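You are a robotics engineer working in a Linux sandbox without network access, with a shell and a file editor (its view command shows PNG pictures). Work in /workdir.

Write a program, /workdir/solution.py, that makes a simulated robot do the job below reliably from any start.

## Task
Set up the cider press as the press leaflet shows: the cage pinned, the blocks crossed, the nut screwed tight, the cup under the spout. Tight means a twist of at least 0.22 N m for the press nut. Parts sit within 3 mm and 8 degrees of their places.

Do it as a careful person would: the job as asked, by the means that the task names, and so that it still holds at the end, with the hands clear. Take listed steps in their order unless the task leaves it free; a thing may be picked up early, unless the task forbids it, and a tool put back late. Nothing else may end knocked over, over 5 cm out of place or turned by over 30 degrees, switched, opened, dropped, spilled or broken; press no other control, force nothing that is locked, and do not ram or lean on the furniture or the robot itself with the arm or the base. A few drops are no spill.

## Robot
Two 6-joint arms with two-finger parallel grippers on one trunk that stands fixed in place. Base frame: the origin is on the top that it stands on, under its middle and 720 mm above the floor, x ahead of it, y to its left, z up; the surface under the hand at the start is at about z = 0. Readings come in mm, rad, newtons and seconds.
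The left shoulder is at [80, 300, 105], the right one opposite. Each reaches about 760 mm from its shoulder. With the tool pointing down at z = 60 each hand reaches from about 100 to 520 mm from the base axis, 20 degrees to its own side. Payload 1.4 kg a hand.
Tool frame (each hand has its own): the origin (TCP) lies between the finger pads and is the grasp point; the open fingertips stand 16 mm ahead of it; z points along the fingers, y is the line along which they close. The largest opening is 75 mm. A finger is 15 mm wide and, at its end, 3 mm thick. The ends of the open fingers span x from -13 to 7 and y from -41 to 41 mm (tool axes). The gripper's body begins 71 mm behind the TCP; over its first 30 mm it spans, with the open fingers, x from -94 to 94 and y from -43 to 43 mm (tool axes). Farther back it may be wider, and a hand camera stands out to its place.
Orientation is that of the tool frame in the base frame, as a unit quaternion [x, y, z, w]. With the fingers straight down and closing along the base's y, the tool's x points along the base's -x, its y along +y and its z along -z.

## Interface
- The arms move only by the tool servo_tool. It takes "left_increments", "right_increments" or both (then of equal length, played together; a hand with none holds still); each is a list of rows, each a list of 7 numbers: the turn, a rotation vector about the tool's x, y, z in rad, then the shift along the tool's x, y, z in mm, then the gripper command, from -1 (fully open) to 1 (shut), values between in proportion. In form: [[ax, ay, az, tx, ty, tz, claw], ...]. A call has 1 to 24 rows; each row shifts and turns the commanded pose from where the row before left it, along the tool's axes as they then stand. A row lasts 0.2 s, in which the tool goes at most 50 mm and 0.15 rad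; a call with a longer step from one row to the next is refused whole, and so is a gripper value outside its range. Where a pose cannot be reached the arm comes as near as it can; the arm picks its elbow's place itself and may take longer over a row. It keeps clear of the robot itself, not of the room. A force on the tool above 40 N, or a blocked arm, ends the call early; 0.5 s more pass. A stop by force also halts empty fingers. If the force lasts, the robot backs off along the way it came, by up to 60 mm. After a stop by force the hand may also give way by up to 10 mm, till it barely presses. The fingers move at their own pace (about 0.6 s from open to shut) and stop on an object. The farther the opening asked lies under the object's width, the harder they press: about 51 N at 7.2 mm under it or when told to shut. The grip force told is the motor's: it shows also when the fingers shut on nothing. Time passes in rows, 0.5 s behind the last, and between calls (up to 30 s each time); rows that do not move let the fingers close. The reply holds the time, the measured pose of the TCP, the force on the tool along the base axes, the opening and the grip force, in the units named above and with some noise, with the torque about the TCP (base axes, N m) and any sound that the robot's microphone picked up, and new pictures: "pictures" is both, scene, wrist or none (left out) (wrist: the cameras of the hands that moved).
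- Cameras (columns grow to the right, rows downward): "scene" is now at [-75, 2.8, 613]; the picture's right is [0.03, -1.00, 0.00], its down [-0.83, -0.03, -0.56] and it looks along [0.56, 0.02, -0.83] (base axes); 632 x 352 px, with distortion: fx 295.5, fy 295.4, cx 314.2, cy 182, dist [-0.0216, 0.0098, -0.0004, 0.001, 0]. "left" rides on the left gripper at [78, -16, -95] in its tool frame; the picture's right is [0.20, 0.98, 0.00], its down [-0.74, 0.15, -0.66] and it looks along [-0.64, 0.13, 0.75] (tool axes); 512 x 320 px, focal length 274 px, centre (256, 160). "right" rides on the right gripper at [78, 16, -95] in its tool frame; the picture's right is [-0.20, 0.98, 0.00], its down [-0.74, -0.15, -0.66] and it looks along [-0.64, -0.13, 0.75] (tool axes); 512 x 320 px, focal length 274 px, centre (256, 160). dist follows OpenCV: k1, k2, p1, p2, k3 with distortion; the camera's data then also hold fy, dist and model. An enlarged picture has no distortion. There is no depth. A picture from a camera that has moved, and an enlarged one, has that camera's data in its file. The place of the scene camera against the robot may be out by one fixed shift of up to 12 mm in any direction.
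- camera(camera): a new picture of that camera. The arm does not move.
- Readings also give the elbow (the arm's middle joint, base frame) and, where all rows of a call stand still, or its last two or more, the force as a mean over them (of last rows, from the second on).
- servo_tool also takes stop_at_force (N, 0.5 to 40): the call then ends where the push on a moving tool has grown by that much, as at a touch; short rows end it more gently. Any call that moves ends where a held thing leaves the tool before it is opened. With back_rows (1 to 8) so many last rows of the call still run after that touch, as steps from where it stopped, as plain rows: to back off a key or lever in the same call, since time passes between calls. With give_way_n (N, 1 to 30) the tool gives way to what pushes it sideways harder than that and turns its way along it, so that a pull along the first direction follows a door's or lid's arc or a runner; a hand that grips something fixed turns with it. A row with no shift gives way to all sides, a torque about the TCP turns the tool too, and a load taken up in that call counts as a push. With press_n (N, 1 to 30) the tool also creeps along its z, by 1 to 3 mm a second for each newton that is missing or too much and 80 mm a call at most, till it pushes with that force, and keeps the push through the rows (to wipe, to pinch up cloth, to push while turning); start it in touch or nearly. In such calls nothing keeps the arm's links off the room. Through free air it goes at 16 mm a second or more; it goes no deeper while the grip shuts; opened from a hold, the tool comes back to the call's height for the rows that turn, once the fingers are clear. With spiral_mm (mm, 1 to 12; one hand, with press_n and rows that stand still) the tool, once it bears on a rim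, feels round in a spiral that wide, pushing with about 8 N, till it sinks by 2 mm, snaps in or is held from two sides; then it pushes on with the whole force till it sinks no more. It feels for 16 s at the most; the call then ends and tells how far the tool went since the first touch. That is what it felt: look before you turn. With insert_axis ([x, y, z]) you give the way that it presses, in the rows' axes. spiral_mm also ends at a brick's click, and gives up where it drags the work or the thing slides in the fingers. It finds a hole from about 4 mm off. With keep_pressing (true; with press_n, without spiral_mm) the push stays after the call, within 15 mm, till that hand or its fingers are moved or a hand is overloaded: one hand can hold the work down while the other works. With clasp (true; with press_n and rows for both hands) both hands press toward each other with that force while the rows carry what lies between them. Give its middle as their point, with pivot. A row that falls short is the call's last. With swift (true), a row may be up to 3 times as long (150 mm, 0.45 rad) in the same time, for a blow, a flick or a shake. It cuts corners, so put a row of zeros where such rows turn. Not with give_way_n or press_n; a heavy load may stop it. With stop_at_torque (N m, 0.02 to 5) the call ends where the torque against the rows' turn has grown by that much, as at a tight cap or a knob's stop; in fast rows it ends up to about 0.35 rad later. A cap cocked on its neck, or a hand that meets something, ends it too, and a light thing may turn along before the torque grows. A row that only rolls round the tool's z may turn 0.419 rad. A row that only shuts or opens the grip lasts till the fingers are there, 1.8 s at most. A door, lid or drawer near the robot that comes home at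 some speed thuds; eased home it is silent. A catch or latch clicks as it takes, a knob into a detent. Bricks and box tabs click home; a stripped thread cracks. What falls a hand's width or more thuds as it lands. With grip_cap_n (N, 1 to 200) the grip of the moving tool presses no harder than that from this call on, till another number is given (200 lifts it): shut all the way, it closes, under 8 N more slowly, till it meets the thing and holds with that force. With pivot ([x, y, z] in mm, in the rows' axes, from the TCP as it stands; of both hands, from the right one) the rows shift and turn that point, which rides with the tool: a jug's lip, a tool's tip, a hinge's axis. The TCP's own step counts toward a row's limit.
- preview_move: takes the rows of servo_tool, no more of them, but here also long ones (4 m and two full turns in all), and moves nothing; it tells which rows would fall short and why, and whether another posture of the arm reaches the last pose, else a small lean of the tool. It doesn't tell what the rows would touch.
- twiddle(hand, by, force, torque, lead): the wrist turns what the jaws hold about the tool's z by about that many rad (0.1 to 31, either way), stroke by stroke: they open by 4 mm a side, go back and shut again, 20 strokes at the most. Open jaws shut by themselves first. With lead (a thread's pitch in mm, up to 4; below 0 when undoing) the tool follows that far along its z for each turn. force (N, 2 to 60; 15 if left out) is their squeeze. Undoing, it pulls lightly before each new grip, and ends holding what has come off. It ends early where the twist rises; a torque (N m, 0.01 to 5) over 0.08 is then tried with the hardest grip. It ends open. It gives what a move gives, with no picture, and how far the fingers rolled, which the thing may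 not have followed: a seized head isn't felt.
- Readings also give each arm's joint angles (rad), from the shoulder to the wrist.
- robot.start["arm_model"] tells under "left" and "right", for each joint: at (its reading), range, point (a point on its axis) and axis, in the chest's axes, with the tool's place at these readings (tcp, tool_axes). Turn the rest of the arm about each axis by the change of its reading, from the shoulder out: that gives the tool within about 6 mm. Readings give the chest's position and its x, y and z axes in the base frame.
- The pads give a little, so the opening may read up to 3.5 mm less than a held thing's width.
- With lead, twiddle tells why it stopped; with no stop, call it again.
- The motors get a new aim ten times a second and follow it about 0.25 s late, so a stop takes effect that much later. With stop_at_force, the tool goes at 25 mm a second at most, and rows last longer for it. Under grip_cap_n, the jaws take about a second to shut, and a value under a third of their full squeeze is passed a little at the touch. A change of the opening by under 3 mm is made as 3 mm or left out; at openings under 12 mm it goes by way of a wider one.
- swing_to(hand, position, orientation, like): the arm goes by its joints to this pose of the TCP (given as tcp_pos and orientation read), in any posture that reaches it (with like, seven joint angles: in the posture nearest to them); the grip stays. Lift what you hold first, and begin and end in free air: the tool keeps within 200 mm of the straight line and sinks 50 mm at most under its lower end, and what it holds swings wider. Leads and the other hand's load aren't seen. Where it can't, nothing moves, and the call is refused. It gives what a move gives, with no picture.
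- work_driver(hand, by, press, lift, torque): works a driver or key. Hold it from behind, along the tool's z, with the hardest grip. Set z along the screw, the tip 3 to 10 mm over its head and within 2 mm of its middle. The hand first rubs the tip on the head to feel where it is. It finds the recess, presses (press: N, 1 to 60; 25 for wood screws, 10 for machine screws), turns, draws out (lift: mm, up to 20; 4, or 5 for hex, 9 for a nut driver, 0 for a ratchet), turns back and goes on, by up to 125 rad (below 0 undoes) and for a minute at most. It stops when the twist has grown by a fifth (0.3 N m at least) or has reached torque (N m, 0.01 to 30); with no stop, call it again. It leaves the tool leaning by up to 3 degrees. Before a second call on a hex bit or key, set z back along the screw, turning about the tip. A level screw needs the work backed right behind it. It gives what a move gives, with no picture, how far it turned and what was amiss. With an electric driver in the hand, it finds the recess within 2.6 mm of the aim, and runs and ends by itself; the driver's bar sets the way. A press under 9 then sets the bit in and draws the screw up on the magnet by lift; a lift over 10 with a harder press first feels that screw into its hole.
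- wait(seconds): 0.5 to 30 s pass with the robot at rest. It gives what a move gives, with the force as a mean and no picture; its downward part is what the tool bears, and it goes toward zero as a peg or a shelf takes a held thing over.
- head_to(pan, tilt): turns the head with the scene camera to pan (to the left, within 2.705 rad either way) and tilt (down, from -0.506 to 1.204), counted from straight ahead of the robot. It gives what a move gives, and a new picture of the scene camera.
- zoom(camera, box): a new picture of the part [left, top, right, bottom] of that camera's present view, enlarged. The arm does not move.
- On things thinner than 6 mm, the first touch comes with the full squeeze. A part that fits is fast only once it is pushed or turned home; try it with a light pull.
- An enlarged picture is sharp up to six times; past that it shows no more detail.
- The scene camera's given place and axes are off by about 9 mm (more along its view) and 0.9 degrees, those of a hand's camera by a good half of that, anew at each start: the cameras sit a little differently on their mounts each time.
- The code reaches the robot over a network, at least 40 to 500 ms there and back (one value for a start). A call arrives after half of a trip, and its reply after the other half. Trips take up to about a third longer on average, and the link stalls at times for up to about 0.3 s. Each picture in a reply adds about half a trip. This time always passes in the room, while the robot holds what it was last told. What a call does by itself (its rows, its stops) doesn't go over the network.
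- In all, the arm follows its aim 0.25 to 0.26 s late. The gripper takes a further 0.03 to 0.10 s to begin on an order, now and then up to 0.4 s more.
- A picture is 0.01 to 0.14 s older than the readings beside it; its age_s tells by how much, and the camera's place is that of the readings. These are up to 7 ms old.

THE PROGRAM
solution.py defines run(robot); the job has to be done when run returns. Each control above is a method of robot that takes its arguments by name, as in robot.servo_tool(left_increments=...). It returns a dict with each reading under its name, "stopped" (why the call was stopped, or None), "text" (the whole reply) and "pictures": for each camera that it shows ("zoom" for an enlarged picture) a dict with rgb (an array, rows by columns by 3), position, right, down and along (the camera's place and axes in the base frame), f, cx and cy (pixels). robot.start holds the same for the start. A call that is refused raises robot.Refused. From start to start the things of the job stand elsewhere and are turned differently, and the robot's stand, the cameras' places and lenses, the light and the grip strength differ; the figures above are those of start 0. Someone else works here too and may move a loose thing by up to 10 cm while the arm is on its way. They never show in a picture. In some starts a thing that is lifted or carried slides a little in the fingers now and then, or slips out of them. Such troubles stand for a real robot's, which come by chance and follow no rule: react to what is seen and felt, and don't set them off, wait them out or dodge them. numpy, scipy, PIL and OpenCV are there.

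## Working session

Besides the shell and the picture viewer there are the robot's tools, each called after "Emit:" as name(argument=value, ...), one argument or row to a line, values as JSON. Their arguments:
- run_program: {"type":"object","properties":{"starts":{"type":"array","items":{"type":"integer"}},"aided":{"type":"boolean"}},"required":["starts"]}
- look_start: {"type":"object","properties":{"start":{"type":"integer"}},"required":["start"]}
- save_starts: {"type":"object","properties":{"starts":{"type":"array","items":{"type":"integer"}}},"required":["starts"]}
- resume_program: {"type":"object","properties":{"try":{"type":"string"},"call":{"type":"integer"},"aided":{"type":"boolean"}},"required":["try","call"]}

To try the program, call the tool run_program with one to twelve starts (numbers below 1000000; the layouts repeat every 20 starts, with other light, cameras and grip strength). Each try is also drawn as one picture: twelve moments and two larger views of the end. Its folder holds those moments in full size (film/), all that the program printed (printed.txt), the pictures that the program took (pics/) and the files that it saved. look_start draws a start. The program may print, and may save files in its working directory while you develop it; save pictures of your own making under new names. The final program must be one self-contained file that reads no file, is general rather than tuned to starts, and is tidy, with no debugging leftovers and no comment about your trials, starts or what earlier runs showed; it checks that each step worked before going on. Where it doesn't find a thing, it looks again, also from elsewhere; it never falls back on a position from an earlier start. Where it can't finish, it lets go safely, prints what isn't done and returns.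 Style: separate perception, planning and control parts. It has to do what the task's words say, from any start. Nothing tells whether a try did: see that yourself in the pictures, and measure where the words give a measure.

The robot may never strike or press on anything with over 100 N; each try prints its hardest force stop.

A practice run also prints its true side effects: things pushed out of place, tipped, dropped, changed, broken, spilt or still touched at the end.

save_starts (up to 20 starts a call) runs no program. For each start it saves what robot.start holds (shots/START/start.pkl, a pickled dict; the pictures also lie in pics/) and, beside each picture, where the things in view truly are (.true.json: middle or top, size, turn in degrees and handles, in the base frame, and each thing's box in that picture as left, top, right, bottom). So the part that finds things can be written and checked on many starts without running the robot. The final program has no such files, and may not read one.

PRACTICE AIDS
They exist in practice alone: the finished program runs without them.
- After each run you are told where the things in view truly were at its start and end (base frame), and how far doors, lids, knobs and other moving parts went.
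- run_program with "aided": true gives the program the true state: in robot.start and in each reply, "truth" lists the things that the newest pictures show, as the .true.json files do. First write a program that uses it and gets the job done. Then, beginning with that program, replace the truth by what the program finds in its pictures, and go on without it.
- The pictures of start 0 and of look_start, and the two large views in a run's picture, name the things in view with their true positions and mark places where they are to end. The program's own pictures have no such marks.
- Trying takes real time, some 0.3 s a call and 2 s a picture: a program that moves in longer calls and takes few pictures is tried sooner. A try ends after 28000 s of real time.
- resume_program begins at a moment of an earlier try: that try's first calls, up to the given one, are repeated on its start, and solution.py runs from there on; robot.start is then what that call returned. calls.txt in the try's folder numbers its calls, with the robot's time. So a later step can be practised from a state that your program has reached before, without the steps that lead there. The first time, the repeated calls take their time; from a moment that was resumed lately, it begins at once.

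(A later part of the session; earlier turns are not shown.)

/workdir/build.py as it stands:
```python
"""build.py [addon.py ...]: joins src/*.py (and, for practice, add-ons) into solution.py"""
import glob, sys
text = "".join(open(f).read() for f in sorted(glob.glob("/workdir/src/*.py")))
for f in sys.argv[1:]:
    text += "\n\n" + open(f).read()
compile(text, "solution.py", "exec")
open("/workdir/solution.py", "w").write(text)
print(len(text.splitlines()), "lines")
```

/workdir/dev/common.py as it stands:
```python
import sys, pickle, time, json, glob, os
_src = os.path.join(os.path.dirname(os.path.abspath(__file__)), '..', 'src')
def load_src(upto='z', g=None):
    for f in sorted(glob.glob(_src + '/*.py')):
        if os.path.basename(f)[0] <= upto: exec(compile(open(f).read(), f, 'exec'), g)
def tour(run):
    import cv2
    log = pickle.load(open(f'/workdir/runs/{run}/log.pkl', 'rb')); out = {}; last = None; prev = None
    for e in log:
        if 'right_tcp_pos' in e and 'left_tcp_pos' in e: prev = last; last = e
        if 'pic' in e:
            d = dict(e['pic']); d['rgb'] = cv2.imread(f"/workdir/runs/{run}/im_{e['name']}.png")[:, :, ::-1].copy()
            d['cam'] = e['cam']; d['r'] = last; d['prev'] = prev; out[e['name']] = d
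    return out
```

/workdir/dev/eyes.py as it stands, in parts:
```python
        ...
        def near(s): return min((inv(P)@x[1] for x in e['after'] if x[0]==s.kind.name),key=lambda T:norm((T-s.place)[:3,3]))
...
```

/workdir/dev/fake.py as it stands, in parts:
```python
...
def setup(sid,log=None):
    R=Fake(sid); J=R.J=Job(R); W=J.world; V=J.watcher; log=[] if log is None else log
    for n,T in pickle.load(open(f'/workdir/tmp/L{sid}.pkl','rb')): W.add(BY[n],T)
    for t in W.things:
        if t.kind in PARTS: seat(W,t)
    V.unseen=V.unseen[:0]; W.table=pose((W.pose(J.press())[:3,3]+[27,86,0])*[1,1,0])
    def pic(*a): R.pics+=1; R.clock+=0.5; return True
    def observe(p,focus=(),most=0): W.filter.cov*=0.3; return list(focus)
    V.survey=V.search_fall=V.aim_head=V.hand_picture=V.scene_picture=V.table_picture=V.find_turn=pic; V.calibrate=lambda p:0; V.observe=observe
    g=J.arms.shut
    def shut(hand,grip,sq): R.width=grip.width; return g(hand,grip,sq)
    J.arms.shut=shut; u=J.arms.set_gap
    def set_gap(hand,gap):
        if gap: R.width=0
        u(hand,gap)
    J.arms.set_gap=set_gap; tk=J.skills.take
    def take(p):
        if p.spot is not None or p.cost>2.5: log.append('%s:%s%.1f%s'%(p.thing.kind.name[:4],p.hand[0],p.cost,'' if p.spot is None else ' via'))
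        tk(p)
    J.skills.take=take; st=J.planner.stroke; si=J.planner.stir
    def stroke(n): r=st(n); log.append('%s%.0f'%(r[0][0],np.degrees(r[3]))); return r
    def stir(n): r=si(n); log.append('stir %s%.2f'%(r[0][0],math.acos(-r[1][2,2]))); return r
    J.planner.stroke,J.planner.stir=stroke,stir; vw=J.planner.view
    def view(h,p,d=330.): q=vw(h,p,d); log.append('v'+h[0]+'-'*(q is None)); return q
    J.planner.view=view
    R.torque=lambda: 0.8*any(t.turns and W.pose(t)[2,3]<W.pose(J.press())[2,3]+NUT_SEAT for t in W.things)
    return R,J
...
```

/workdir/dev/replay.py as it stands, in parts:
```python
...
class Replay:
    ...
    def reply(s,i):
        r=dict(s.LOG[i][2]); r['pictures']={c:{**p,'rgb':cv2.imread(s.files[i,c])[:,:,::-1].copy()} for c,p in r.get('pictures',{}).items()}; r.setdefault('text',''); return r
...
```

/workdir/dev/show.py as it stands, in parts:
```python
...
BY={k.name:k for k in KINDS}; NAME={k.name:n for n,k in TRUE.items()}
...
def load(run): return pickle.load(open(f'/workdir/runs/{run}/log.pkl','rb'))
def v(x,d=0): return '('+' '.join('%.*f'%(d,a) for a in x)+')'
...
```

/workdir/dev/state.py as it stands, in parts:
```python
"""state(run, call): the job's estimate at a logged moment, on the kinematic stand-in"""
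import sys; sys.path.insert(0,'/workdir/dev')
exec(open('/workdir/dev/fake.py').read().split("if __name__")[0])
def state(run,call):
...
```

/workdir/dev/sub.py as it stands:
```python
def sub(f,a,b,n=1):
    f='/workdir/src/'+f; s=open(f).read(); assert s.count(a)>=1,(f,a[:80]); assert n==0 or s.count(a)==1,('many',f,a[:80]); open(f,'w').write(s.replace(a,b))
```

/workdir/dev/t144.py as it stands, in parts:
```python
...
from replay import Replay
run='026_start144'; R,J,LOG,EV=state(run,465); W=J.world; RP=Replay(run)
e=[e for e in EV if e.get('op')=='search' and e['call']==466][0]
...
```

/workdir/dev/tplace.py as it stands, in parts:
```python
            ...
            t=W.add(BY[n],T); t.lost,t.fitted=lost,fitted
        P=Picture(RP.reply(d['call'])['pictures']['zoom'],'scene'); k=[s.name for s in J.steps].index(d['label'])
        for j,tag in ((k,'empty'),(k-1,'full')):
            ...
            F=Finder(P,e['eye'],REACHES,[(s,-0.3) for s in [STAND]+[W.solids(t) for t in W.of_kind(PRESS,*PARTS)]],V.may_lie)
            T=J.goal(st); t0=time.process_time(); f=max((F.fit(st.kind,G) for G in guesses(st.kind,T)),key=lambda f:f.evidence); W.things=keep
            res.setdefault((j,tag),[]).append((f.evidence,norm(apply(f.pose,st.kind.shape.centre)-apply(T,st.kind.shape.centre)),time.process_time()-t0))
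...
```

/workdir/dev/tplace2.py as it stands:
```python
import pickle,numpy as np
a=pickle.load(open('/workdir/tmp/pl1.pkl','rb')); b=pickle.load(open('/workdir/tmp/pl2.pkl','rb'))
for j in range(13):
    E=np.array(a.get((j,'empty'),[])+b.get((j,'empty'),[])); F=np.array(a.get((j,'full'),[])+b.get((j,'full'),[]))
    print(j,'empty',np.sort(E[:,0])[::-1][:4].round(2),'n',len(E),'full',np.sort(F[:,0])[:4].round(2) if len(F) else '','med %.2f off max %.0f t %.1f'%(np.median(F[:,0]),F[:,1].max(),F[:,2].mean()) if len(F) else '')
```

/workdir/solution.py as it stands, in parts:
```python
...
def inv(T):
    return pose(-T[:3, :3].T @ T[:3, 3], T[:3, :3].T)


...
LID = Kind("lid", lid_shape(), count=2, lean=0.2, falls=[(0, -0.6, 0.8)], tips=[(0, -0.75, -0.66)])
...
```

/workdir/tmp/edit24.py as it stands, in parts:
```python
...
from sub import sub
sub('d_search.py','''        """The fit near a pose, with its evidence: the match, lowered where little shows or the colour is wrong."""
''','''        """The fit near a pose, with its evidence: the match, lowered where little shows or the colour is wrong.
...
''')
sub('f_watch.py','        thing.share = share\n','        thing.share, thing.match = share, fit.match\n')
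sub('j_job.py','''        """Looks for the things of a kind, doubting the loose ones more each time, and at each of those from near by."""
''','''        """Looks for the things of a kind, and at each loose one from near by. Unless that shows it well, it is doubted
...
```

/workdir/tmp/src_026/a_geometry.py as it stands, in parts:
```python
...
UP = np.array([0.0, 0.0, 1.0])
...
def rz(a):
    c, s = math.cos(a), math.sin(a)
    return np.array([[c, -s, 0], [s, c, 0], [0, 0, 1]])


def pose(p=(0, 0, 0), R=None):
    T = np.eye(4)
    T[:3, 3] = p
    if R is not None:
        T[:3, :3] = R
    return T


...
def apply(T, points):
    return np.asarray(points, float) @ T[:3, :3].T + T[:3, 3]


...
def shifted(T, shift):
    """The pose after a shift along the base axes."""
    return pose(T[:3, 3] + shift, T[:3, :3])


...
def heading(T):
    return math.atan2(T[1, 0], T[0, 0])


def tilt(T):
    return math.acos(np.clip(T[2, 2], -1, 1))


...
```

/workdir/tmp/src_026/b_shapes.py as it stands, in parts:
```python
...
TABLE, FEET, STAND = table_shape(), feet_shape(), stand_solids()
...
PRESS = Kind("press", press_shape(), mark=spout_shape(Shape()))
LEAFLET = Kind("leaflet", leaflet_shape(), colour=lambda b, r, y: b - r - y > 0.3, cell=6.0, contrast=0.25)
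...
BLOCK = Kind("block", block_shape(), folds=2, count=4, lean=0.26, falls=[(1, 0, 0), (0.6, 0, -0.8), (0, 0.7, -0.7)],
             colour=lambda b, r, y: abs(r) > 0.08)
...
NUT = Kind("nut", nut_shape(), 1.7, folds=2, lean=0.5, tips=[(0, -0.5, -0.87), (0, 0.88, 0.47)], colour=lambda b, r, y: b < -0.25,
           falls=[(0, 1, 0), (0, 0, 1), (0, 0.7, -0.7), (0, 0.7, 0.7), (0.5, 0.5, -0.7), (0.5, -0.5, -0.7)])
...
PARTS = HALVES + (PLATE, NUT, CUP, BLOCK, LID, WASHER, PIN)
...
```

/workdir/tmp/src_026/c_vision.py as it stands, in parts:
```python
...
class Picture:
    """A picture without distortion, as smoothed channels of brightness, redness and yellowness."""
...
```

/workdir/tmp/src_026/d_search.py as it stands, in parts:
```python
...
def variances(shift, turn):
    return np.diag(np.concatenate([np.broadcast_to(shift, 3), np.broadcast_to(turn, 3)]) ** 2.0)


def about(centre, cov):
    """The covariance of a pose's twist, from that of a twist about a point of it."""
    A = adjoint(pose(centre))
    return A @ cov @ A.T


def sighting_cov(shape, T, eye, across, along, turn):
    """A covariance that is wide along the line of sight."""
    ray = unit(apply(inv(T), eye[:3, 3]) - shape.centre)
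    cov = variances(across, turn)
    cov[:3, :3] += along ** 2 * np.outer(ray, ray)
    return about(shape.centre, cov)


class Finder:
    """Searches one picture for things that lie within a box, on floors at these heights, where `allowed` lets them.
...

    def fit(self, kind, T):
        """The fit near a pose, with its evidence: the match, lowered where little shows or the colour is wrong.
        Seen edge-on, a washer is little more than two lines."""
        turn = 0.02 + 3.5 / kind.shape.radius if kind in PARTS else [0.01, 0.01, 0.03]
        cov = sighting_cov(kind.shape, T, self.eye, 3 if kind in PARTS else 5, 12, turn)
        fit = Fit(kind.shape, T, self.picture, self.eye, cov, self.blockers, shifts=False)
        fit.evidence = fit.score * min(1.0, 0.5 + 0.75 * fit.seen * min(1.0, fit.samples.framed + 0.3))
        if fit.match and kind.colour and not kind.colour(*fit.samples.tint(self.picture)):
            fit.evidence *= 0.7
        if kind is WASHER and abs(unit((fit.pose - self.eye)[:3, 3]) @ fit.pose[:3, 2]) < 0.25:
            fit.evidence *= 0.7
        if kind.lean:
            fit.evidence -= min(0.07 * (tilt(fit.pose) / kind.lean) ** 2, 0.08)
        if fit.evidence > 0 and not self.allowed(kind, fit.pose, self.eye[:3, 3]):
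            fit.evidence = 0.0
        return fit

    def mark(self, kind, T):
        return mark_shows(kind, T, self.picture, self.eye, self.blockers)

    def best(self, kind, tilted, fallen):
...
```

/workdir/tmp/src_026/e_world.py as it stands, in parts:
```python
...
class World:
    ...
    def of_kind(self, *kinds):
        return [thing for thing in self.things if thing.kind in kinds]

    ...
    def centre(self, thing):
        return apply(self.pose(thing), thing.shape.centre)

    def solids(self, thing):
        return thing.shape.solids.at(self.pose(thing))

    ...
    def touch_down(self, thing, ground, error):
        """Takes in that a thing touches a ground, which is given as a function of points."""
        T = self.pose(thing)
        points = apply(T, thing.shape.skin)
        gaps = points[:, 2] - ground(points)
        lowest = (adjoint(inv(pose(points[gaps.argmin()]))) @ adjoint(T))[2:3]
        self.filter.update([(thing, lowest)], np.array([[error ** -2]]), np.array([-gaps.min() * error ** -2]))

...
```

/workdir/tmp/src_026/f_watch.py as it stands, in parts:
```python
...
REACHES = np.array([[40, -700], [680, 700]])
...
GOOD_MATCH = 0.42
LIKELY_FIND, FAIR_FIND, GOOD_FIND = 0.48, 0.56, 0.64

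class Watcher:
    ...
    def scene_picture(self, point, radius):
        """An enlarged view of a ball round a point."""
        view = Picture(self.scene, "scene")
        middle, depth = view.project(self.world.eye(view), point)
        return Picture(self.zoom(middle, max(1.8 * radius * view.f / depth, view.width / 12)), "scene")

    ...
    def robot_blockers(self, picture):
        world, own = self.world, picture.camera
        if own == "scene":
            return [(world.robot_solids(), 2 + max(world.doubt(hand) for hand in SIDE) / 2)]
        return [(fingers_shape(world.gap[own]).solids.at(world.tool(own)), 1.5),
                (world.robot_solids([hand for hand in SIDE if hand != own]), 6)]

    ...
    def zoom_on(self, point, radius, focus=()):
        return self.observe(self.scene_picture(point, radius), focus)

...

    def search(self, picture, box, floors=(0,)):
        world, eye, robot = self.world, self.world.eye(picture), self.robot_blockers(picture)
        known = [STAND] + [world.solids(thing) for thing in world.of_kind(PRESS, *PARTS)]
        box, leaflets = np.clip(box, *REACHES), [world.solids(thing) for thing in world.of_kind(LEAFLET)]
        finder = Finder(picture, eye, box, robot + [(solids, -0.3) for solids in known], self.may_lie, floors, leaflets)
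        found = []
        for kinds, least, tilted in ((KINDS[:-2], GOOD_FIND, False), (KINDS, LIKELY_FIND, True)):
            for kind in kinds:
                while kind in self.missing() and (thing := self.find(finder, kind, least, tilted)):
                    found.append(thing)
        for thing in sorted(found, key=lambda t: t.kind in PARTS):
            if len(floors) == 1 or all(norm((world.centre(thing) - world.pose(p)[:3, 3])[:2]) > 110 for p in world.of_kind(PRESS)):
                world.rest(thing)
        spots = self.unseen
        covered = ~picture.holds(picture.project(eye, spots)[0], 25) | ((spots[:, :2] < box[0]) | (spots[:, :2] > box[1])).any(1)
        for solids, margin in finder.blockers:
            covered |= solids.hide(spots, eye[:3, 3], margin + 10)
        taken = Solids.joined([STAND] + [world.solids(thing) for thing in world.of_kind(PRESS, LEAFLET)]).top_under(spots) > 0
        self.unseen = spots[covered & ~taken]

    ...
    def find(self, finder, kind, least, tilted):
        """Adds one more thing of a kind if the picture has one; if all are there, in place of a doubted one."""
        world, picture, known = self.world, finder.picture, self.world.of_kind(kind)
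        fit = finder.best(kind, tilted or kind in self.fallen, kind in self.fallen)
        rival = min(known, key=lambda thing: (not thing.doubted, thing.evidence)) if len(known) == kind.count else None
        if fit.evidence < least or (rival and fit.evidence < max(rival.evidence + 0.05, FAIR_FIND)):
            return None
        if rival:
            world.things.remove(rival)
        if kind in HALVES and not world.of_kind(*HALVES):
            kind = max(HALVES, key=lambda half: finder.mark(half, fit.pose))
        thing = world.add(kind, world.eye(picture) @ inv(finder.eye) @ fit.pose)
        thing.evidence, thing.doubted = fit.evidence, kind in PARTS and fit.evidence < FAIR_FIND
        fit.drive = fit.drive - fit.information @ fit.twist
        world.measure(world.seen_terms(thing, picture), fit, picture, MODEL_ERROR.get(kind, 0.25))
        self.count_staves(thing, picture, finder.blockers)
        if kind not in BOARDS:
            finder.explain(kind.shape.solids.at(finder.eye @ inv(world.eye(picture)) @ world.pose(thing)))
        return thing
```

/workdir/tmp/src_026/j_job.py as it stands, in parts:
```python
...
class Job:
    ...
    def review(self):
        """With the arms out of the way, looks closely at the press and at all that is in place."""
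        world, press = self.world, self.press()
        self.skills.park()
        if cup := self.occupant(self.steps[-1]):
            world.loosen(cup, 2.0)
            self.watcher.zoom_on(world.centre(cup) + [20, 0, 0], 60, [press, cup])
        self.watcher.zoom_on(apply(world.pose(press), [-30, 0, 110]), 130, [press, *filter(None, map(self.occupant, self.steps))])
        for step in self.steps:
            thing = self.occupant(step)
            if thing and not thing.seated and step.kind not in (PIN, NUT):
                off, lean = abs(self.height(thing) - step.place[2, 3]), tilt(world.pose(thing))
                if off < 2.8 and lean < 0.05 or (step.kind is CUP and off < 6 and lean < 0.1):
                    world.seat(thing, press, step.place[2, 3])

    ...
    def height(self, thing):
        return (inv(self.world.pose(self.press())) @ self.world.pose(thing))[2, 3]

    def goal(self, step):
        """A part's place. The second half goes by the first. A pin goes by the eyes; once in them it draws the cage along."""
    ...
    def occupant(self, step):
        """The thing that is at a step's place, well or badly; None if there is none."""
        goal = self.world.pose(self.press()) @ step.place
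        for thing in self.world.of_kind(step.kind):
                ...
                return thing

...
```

```bash
cd /workdir; export OMP_NUM_THREADS=1 OPENBLAS_NUM_THREADS=1; python3 - <<'EOF'
import sys; sys.path.insert(0,'/workdir/dev')
from sub import sub
sub('d_search.py','''    def fit(self, kind, T):
''','''    def fit(self, kind, T, cov=None):
''')
sub('d_search.py','''        cov = sighting_cov(kind.shape, T, self.eye, 3 if kind in PARTS else 5, 12, turn)
''','''        cov = sighting_cov(kind.shape, T, self.eye, 3 if kind in PARTS else 5, 12, turn) if cov is None else cov
''')
sub('d_search.py','''    def mark(self, kind, T):
''','''    def near(self, kind, T):
        """The best fit of a thing that lies about at this pose, and at its height."""
        cov = about(kind.shape.centre, variances([3.5, 3.5, 1.5], [0.04, 0.04, 0.12]))
        angles = np.arange(8) * np.pi / 8 if kind is NUT else (0, 0.2, -0.2, 0.4, -0.4) if kind.folds else (0,)
        shifts = [0 * UP] + [7 * rz(a)[0] for a in np.arange(4) * np.pi / 2]
        return max((self.fit(kind, shifted(T @ pose(R=rz(a)), s), cov) for a in angles for s in shifts), key=lambda f: f.evidence)

    def mark(self, kind, T):
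''')
sub('f_watch.py','''    def search(self, picture, box, floors=(0,)):
        world, eye, robot = self.world, self.world.eye(picture), self.robot_blockers(picture)
        known = [STAND] + [world.solids(thing) for thing in world.of_kind(PRESS, *PARTS)]
        box, leaflets = np.clip(box, *REACHES), [world.solids(thing) for thing in world.of_kind(LEAFLET)]
        finder = Finder(picture, eye, box, robot + [(solids, -0.3) for solids in known], self.may_lie, floors, leaflets)
        found = []
''','''    def search_place(self, kind, T):
        """Looks whether a fallen part lies about in its own place, where the press is all its background."""
        finder = self.finder(self.scene_picture(apply(T, kind.shape.centre), 130), REACHES)
        if thing := self.adopt(finder, kind, finder.near(kind, T), PLACED_FIND):
            thing.fitted = True

    def finder(self, picture, box, floors=(0,)):
        world = self.world
        known = [STAND] + [world.solids(thing) for thing in world.of_kind(PRESS, *PARTS)]
        blockers = self.robot_blockers(picture) + [(solids, -0.3) for solids in known]
        leaflets = [world.solids(thing) for thing in world.of_kind(LEAFLET)]
        return Finder(picture, world.eye(picture), box, blockers, self.may_lie, floors, leaflets)

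    def search(self, picture, box, floors=(0,)):
        world, eye, box = self.world, self.world.eye(picture), np.clip(box, *REACHES)
        finder, found = self.finder(picture, box, floors), []
''')
sub('f_watch.py','''        """Adds one more thing of a kind if the picture has one; if all are there, in place of a doubted one."""
        world, picture, known = self.world, finder.picture, self.world.of_kind(kind)
        fit = finder.best(kind, tilted or kind in self.fallen, kind in self.fallen)
''','''        return self.adopt(finder, kind, finder.best(kind, tilted or kind in self.fallen, kind in self.fallen), least)

    def adopt(self, finder, kind, fit, least):
        """Adds one more thing of a kind if its fit is good enough; if all are there, in place of a doubted one."""
        world, picture, known = self.world, finder.picture, self.world.of_kind(kind)
''')
sub('f_watch.py','LIKELY_FIND, FAIR_FIND, GOOD_FIND = 0.48, 0.56, 0.64','LIKELY_FIND, FAIR_FIND, PLACED_FIND, GOOD_FIND = 0.48, 0.56, 0.58, 0.64')
sub('j_job.py','''        self.watcher.zoom_on(apply(world.pose(press), [-30, 0, 110]), 130,''','''        empty = next((step for step in self.steps[:-1] if not self.occupant(step)), None)
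        if empty and empty.kind in self.watcher.fallen:
            self.watcher.search_place(empty.kind, self.goal(empty))
        self.watcher.zoom_on(apply(world.pose(press), [-30, 0, 110]), 130,''')
EOF
python3 build.py; cd dev; sed -i 's/f=max((F.fit(st.kind,G) for G in guesses(st.kind,T)),key=lambda f:f.evidence)/f=F.near(st.kind,T)/' tplace.py
(timeout 250 python3 tplace.py ../tmp/pl1.pkl 026_start140 026_start141 026_start142 026_start143 024_start121 024_start128 024_start130 &  timeout 250 python3 tplace.py ../tmp/pl2.pkl 026_start145 025_start113 025_start115 024_start134 024_start137 024_start129 023_start106; wait); python3 tplace2.py
cat > t144b.py <<'EOF'
from state import *
from replay import Replay
run='026_start144'; RP=Replay(run)
for c in (474,510,528,558,651):
    R,J,LOG,EV=state(run,c); W=J.world; W.filter.cov*=1e3
    e=[e for e in EV if e.get('op')=='observe' and e['call']==c][-1]
    P=Picture(RP.reply(c)['pictures']['zoom'],'scene'); V=Watcher(R,W); V.fallen={BLOCK}; V.scene_picture=lambda *a:P
    W.eye=lambda p:e['eye']
    for t in W.of_kind(BLOCK): t.evidence,t.doubted=(0.5,True) if tilt(W.pose(t))>0.5 else (0.8,False)
    V.search_place(BLOCK,J.goal(J.steps[6])); o=J.occupant(J.steps[6])
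    print(c,o and (W.centre(o).round(1),np.degrees(heading(W.pose(o))).round(),round(o.evidence,2)),len(W.of_kind(BLOCK)))
EOF
timeout 100 python3 t144b.py
```

```text
3139 lines
0 empty [0.28 0.25 0.24 0.23] n 14 full [0.67 0.68 0.69 0.69] med 0.70 off max 2 t 0.5
1 empty [0.27 0.27 0.27 0.26] n 14 full [0.64 0.65 0.66 0.66] med 0.67 off max 2 t 0.5
2 empty [0.33 0.22 0.22 0.19] n 14 full [0.59 0.64 0.7  0.71] med 0.72 off max 3 t 0.0
3 empty [0.45 0.44 0.44 0.43] n 14 full [0.69 0.7  0.7  0.7 ] med 0.72 off max 1 t 0.1
4 empty [0.48 0.48 0.47 0.47] n 14 full [0.77 0.77 0.77 0.78] med 0.80 off max 2 t 0.4
5 empty [0.52 0.51 0.49 0.48] n 15 full [0.65 0.66 0.67 0.68] med 0.70 off max 1 t 0.4
6 empty [0.32 0.31 0.28 0.27] n 14 full [0.74 0.74 0.74 0.75] med 0.77 off max 2 t 0.3
7 empty [0.37 0.32 0.31 0.28] n 14 full [0.72 0.73 0.73 0.74] med 0.75 off max 2 t 0.3
8 empty [0.41 0.4  0.4  0.38] n 16 full [0.44 0.59 0.59 0.59] med 0.62 off max 2 t 0.3
9 empty [0.32 0.3  0.27 0.26] n 14 full [0.71 0.72 0.72 0.72] med 0.74 off max 3 t 0.3
10 empty [0.27 0.26 0.26 0.26] n 14 full [0.68 0.68 0.69 0.71] med 0.74 off max 5 t 0.4
11 empty [0.44 0.36 0.35 0.33] n 15 full [0.66 0.68 0.68 0.69] med 0.74 off max 2 t 0.0
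12 empty [0.28 0.22 0.22 0.22] n 14 full [0.6  0.61 0.61 0.62] med 0.63 off max 11 t 0.6
474 (array([ 296.2, -124.9,  121.1]), np.float64(2.0), np.float64(0.76)) 4
510 (array([ 297. , -125. ,  120.1]), np.float64(2.0), np.float64(0.75)) 4
528 (array([ 296.3, -124.8,  121. ]), np.float64(2.0), np.float64(0.76)) 4
558 (array([ 296.4, -124.9,  120.9]), np.float64(2.0), np.float64(0.76)) 4
651 (array([ 299. , -120.9,  128.6]), np.float64(-2.0), np.float64(0.81)) 4
```

```bash
cd /workdir; export OMP_NUM_THREADS=1 OPENBLAS_NUM_THREADS=1; python3 - <<'EOF'
import sys; sys.path.insert(0,'/workdir/dev')
from sub import sub
sub('f_watch.py','''            thing.fitted = True

    def finder''','''            thing.fitted = True
            self.world.touch_down(thing, lambda points: T[2, 3], 0.5)

    def finder''')
EOF
python3 build.py; grep -n "def plan" -A8 src/j_job.py; cd dev; sed -i "s/    print(c,o and/    V.observe(P,[J.press(),o]); print(o and np.degrees(tilt(W.pose(o))).round(1),end=' '); p=J.plan(J.steps[6]); print(p and (p.thing is o,round(p.cost,1)),end=' ')\n    print(c,o and/" t144b.py; timeout 200 python3 t144b.py; python3 - <<'EOF'
from show import *
print({k.name:k.shape.hull[:,2].min().round(1) for k in PARTS})
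EOF
sed -i 's/V.survey=V.search_fall=/V.survey=V.search_place=V.search_fall=/' fake.py; timeout 100 python3 fake.py 4 | cut -c1-200
```

```text
3140 lines
177:    def plan(self, step):
178-        """The best way to bring a part to a step's place. One that lies on the press comes first."""
179-        world, planner, there = self.world, self.planner, self.occupant(step)
180-        picks = [planner.pick_site(there, self.way(step))] if there else map(planner.pick_site, self.loose(step.kind))
181-        axis, plans = world.pose(self.press())[:2, 3], [planner.bringing(pick, self.site(step, pick.thing)) for pick in picks]
182-        return min(filter(None, plans), default=None,
183-                   key=lambda plan: plan.cost - 10 * (norm(world.centre(plan.thing)[:2] - axis) < 105))
184-
185-    def pull_near(self, kind):
1.8 (True, np.float64(3.1)) 474 (array([ 290.1, -122.6,  131.7]), np.float64(2.0), np.float64(0.76)) 4
1.5 (True, np.float64(3.3)) 510 (array([ 290.2, -122.4,  131.7]), np.float64(2.0), np.float64(0.75)) 4
1.7 (True, np.float64(3.3)) 528 (array([ 290.3, -122.5,  131.8]), np.float64(2.0), np.float64(0.76)) 4
1.7 (True, np.float64(3.1)) 558 (array([ 290.3, -122.5,  131.8]), np.float64(2.0), np.float64(0.76)) 4
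0.5 (True, np.float64(2.8)) 651 (array([ 297.7, -120.5,  131.3]), np.float64(-2.0), np.float64(0.81)) 4
{'high-eyed half': np.float64(0.0), 'low-eyed half': np.float64(0.0), 'plate': np.float64(0.0), 'nut': np.float64(0.0), 'cup': np.float64(0.0), 'block': np.float64(0.0), 'lid': np.float64(0.0), 'washer': np.float64(0.0), 'pin': np.float64(0.0)}
The press is set up.
4 clock 908 calls 325 pics 312 cpu 39 vl vl vr vr high:l2.5 via bloc:r3.5 via bloc:r3.5 via bloc:r2.7 wash:l2.8 stir r0.45 stir r0.45 r69 l60 r103 l60 r103 r34 l60 r103 l60 r95
```

```bash
cd /workdir/dev; export OMP_NUM_THREADS=1; cat > creep2.py <<'EOF'
from show import *
import glob
for f in sorted(glob.glob('/workdir/runs/026_*/log.pkl')):
    run=f.split('/')[-2]; LOG,EV=load(run)
    ss=[e['call'] for e in EV if e['tag']=='>screw']
    if not ss: continue
    blocks=[e['call'] for e in EV if e['tag']=='>do' and 'left lower' in e['label']][0]
    for c in (blocks,ss[0],len(LOG)):
        e=[e for e in EV if e['tag']=='op' and e['call']<=c and e['op'] in('observe','seat')][-1]; P=[r[1] for r in e['after'] if r[0]=='press'][0]
        print(run[9:],c,' '.join(r[0][:2]+v(apply(inv(P)@r[1],BY[r[0]].shape.centre)[:2],1) for r in e['after'] if r[4] and r[0] in('lid','block') or r[0]=='cup' and c==len(LOG)))
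print(LID.shape.centre)
EOF
python3 creep2.py; cd ..; python3 - <<'EOF'
import ast,re,collections
s=open('/workdir/solution.py').read(); t=ast.parse(s)
words=collections.Counter(re.findall(r'\w+',s))
print('unused',[n.name for n in ast.walk(t) if isinstance(n,(ast.FunctionDef,ast.ClassDef)) and words[n.name]<2 and not n.name.startswith('__')],[w for w in words if re.fullmatch('[A-Z_]{3,}',w) and words[w]<2 and re.search(r'^[A-Z_, ]*\b%s\b[A-Z_, ]* = '%w,s,re.M)])
print('long',max(map(len,s.splitlines())),[w for w in ('truth','pickle','open(','debug') if w in s])
EOF
diff -r tmp/src_026 src | grep -c "^[<>]"
```

```text
140 322 li(32.4 -1.2) li(-32.6 0.6)
140 635 bl(30.6 0.1) bl(0.4 -32.7) bl(1.2 33.0) li(32.0 -1.2) li(-32.9 0.4) bl(-30.9 -0.6)
140 786 bl(30.9 0.3) bl(0.6 -32.6) bl(1.3 33.1) li(32.0 -1.2) cu(-141.0 -0.0) li(-32.8 0.5) bl(-30.7 -0.4)
141 296 li(-32.1 -0.7) li(33.0 0.2)
141 631 bl(1.6 32.1) bl(31.4 -0.2) bl(-0.4 -33.5) li(-32.3 -1.3) li(32.6 0.6) bl(-30.7 -0.3)
141 805 cu(-139.2 -0.5) bl(1.5 32.2) bl(31.4 -0.0) bl(-0.4 -33.5) li(-32.2 -1.3) li(32.5 0.6) bl(-31.0 -0.2)
142 304 li(33.4 -0.5) li(-31.6 0.1)
142 588 bl(-31.7 -0.6) bl(-0.4 32.7) bl(32.2 0.4) bl(-0.8 -30.9) li(33.0 -0.5) li(-31.7 -0.4)
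142 733 bl(-31.8 -1.0) bl(-0.6 32.6) bl(32.2 0.3) bl(-0.8 -30.4) li(33.1 -0.6) cu(-141.0 0.6) li(-31.7 -0.4)
143 375 li(31.4 -1.3) li(-31.8 -0.2)
143 688 bl(-0.6 -33.5) bl(-0.2 31.6) bl(32.3 -0.9) bl(-32.2 0.1) li(31.5 -1.3) li(-31.8 -0.8)
143 857 bl(-0.5 -33.5) bl(-0.4 31.6) bl(32.8 -0.7) bl(-32.0 -0.0) cu(-139.7 -0.1) li(31.4 -1.4) li(-31.8 -0.8)
145 304 li(-32.0 -0.5) li(32.3 0.6)
145 638 bl(-31.5 -0.2) bl(0.4 31.7) bl(-0.5 -31.8) li(-32.2 -0.9) li(32.1 0.5) bl(31.0 -0.3)
145 826 bl(-31.7 -0.6) bl(-0.0 31.6) bl(-0.3 -32.0) cu(-140.3 0.1) li(-32.1 -1.1) li(33.5 1.6) bl(30.7 0.1)
[ 0.  31.7 14.6]
unused [] []
long 139 []
43
```

```bash
cd /workdir; python3 build.py; rm -rf tmp/src_027; cp -r src tmp/src_027; cp solution.py tmp/solution_clean_027.py; tail -3 solution.py
```

```text
3140 lines

def run(robot):
    Job(robot).run()
```

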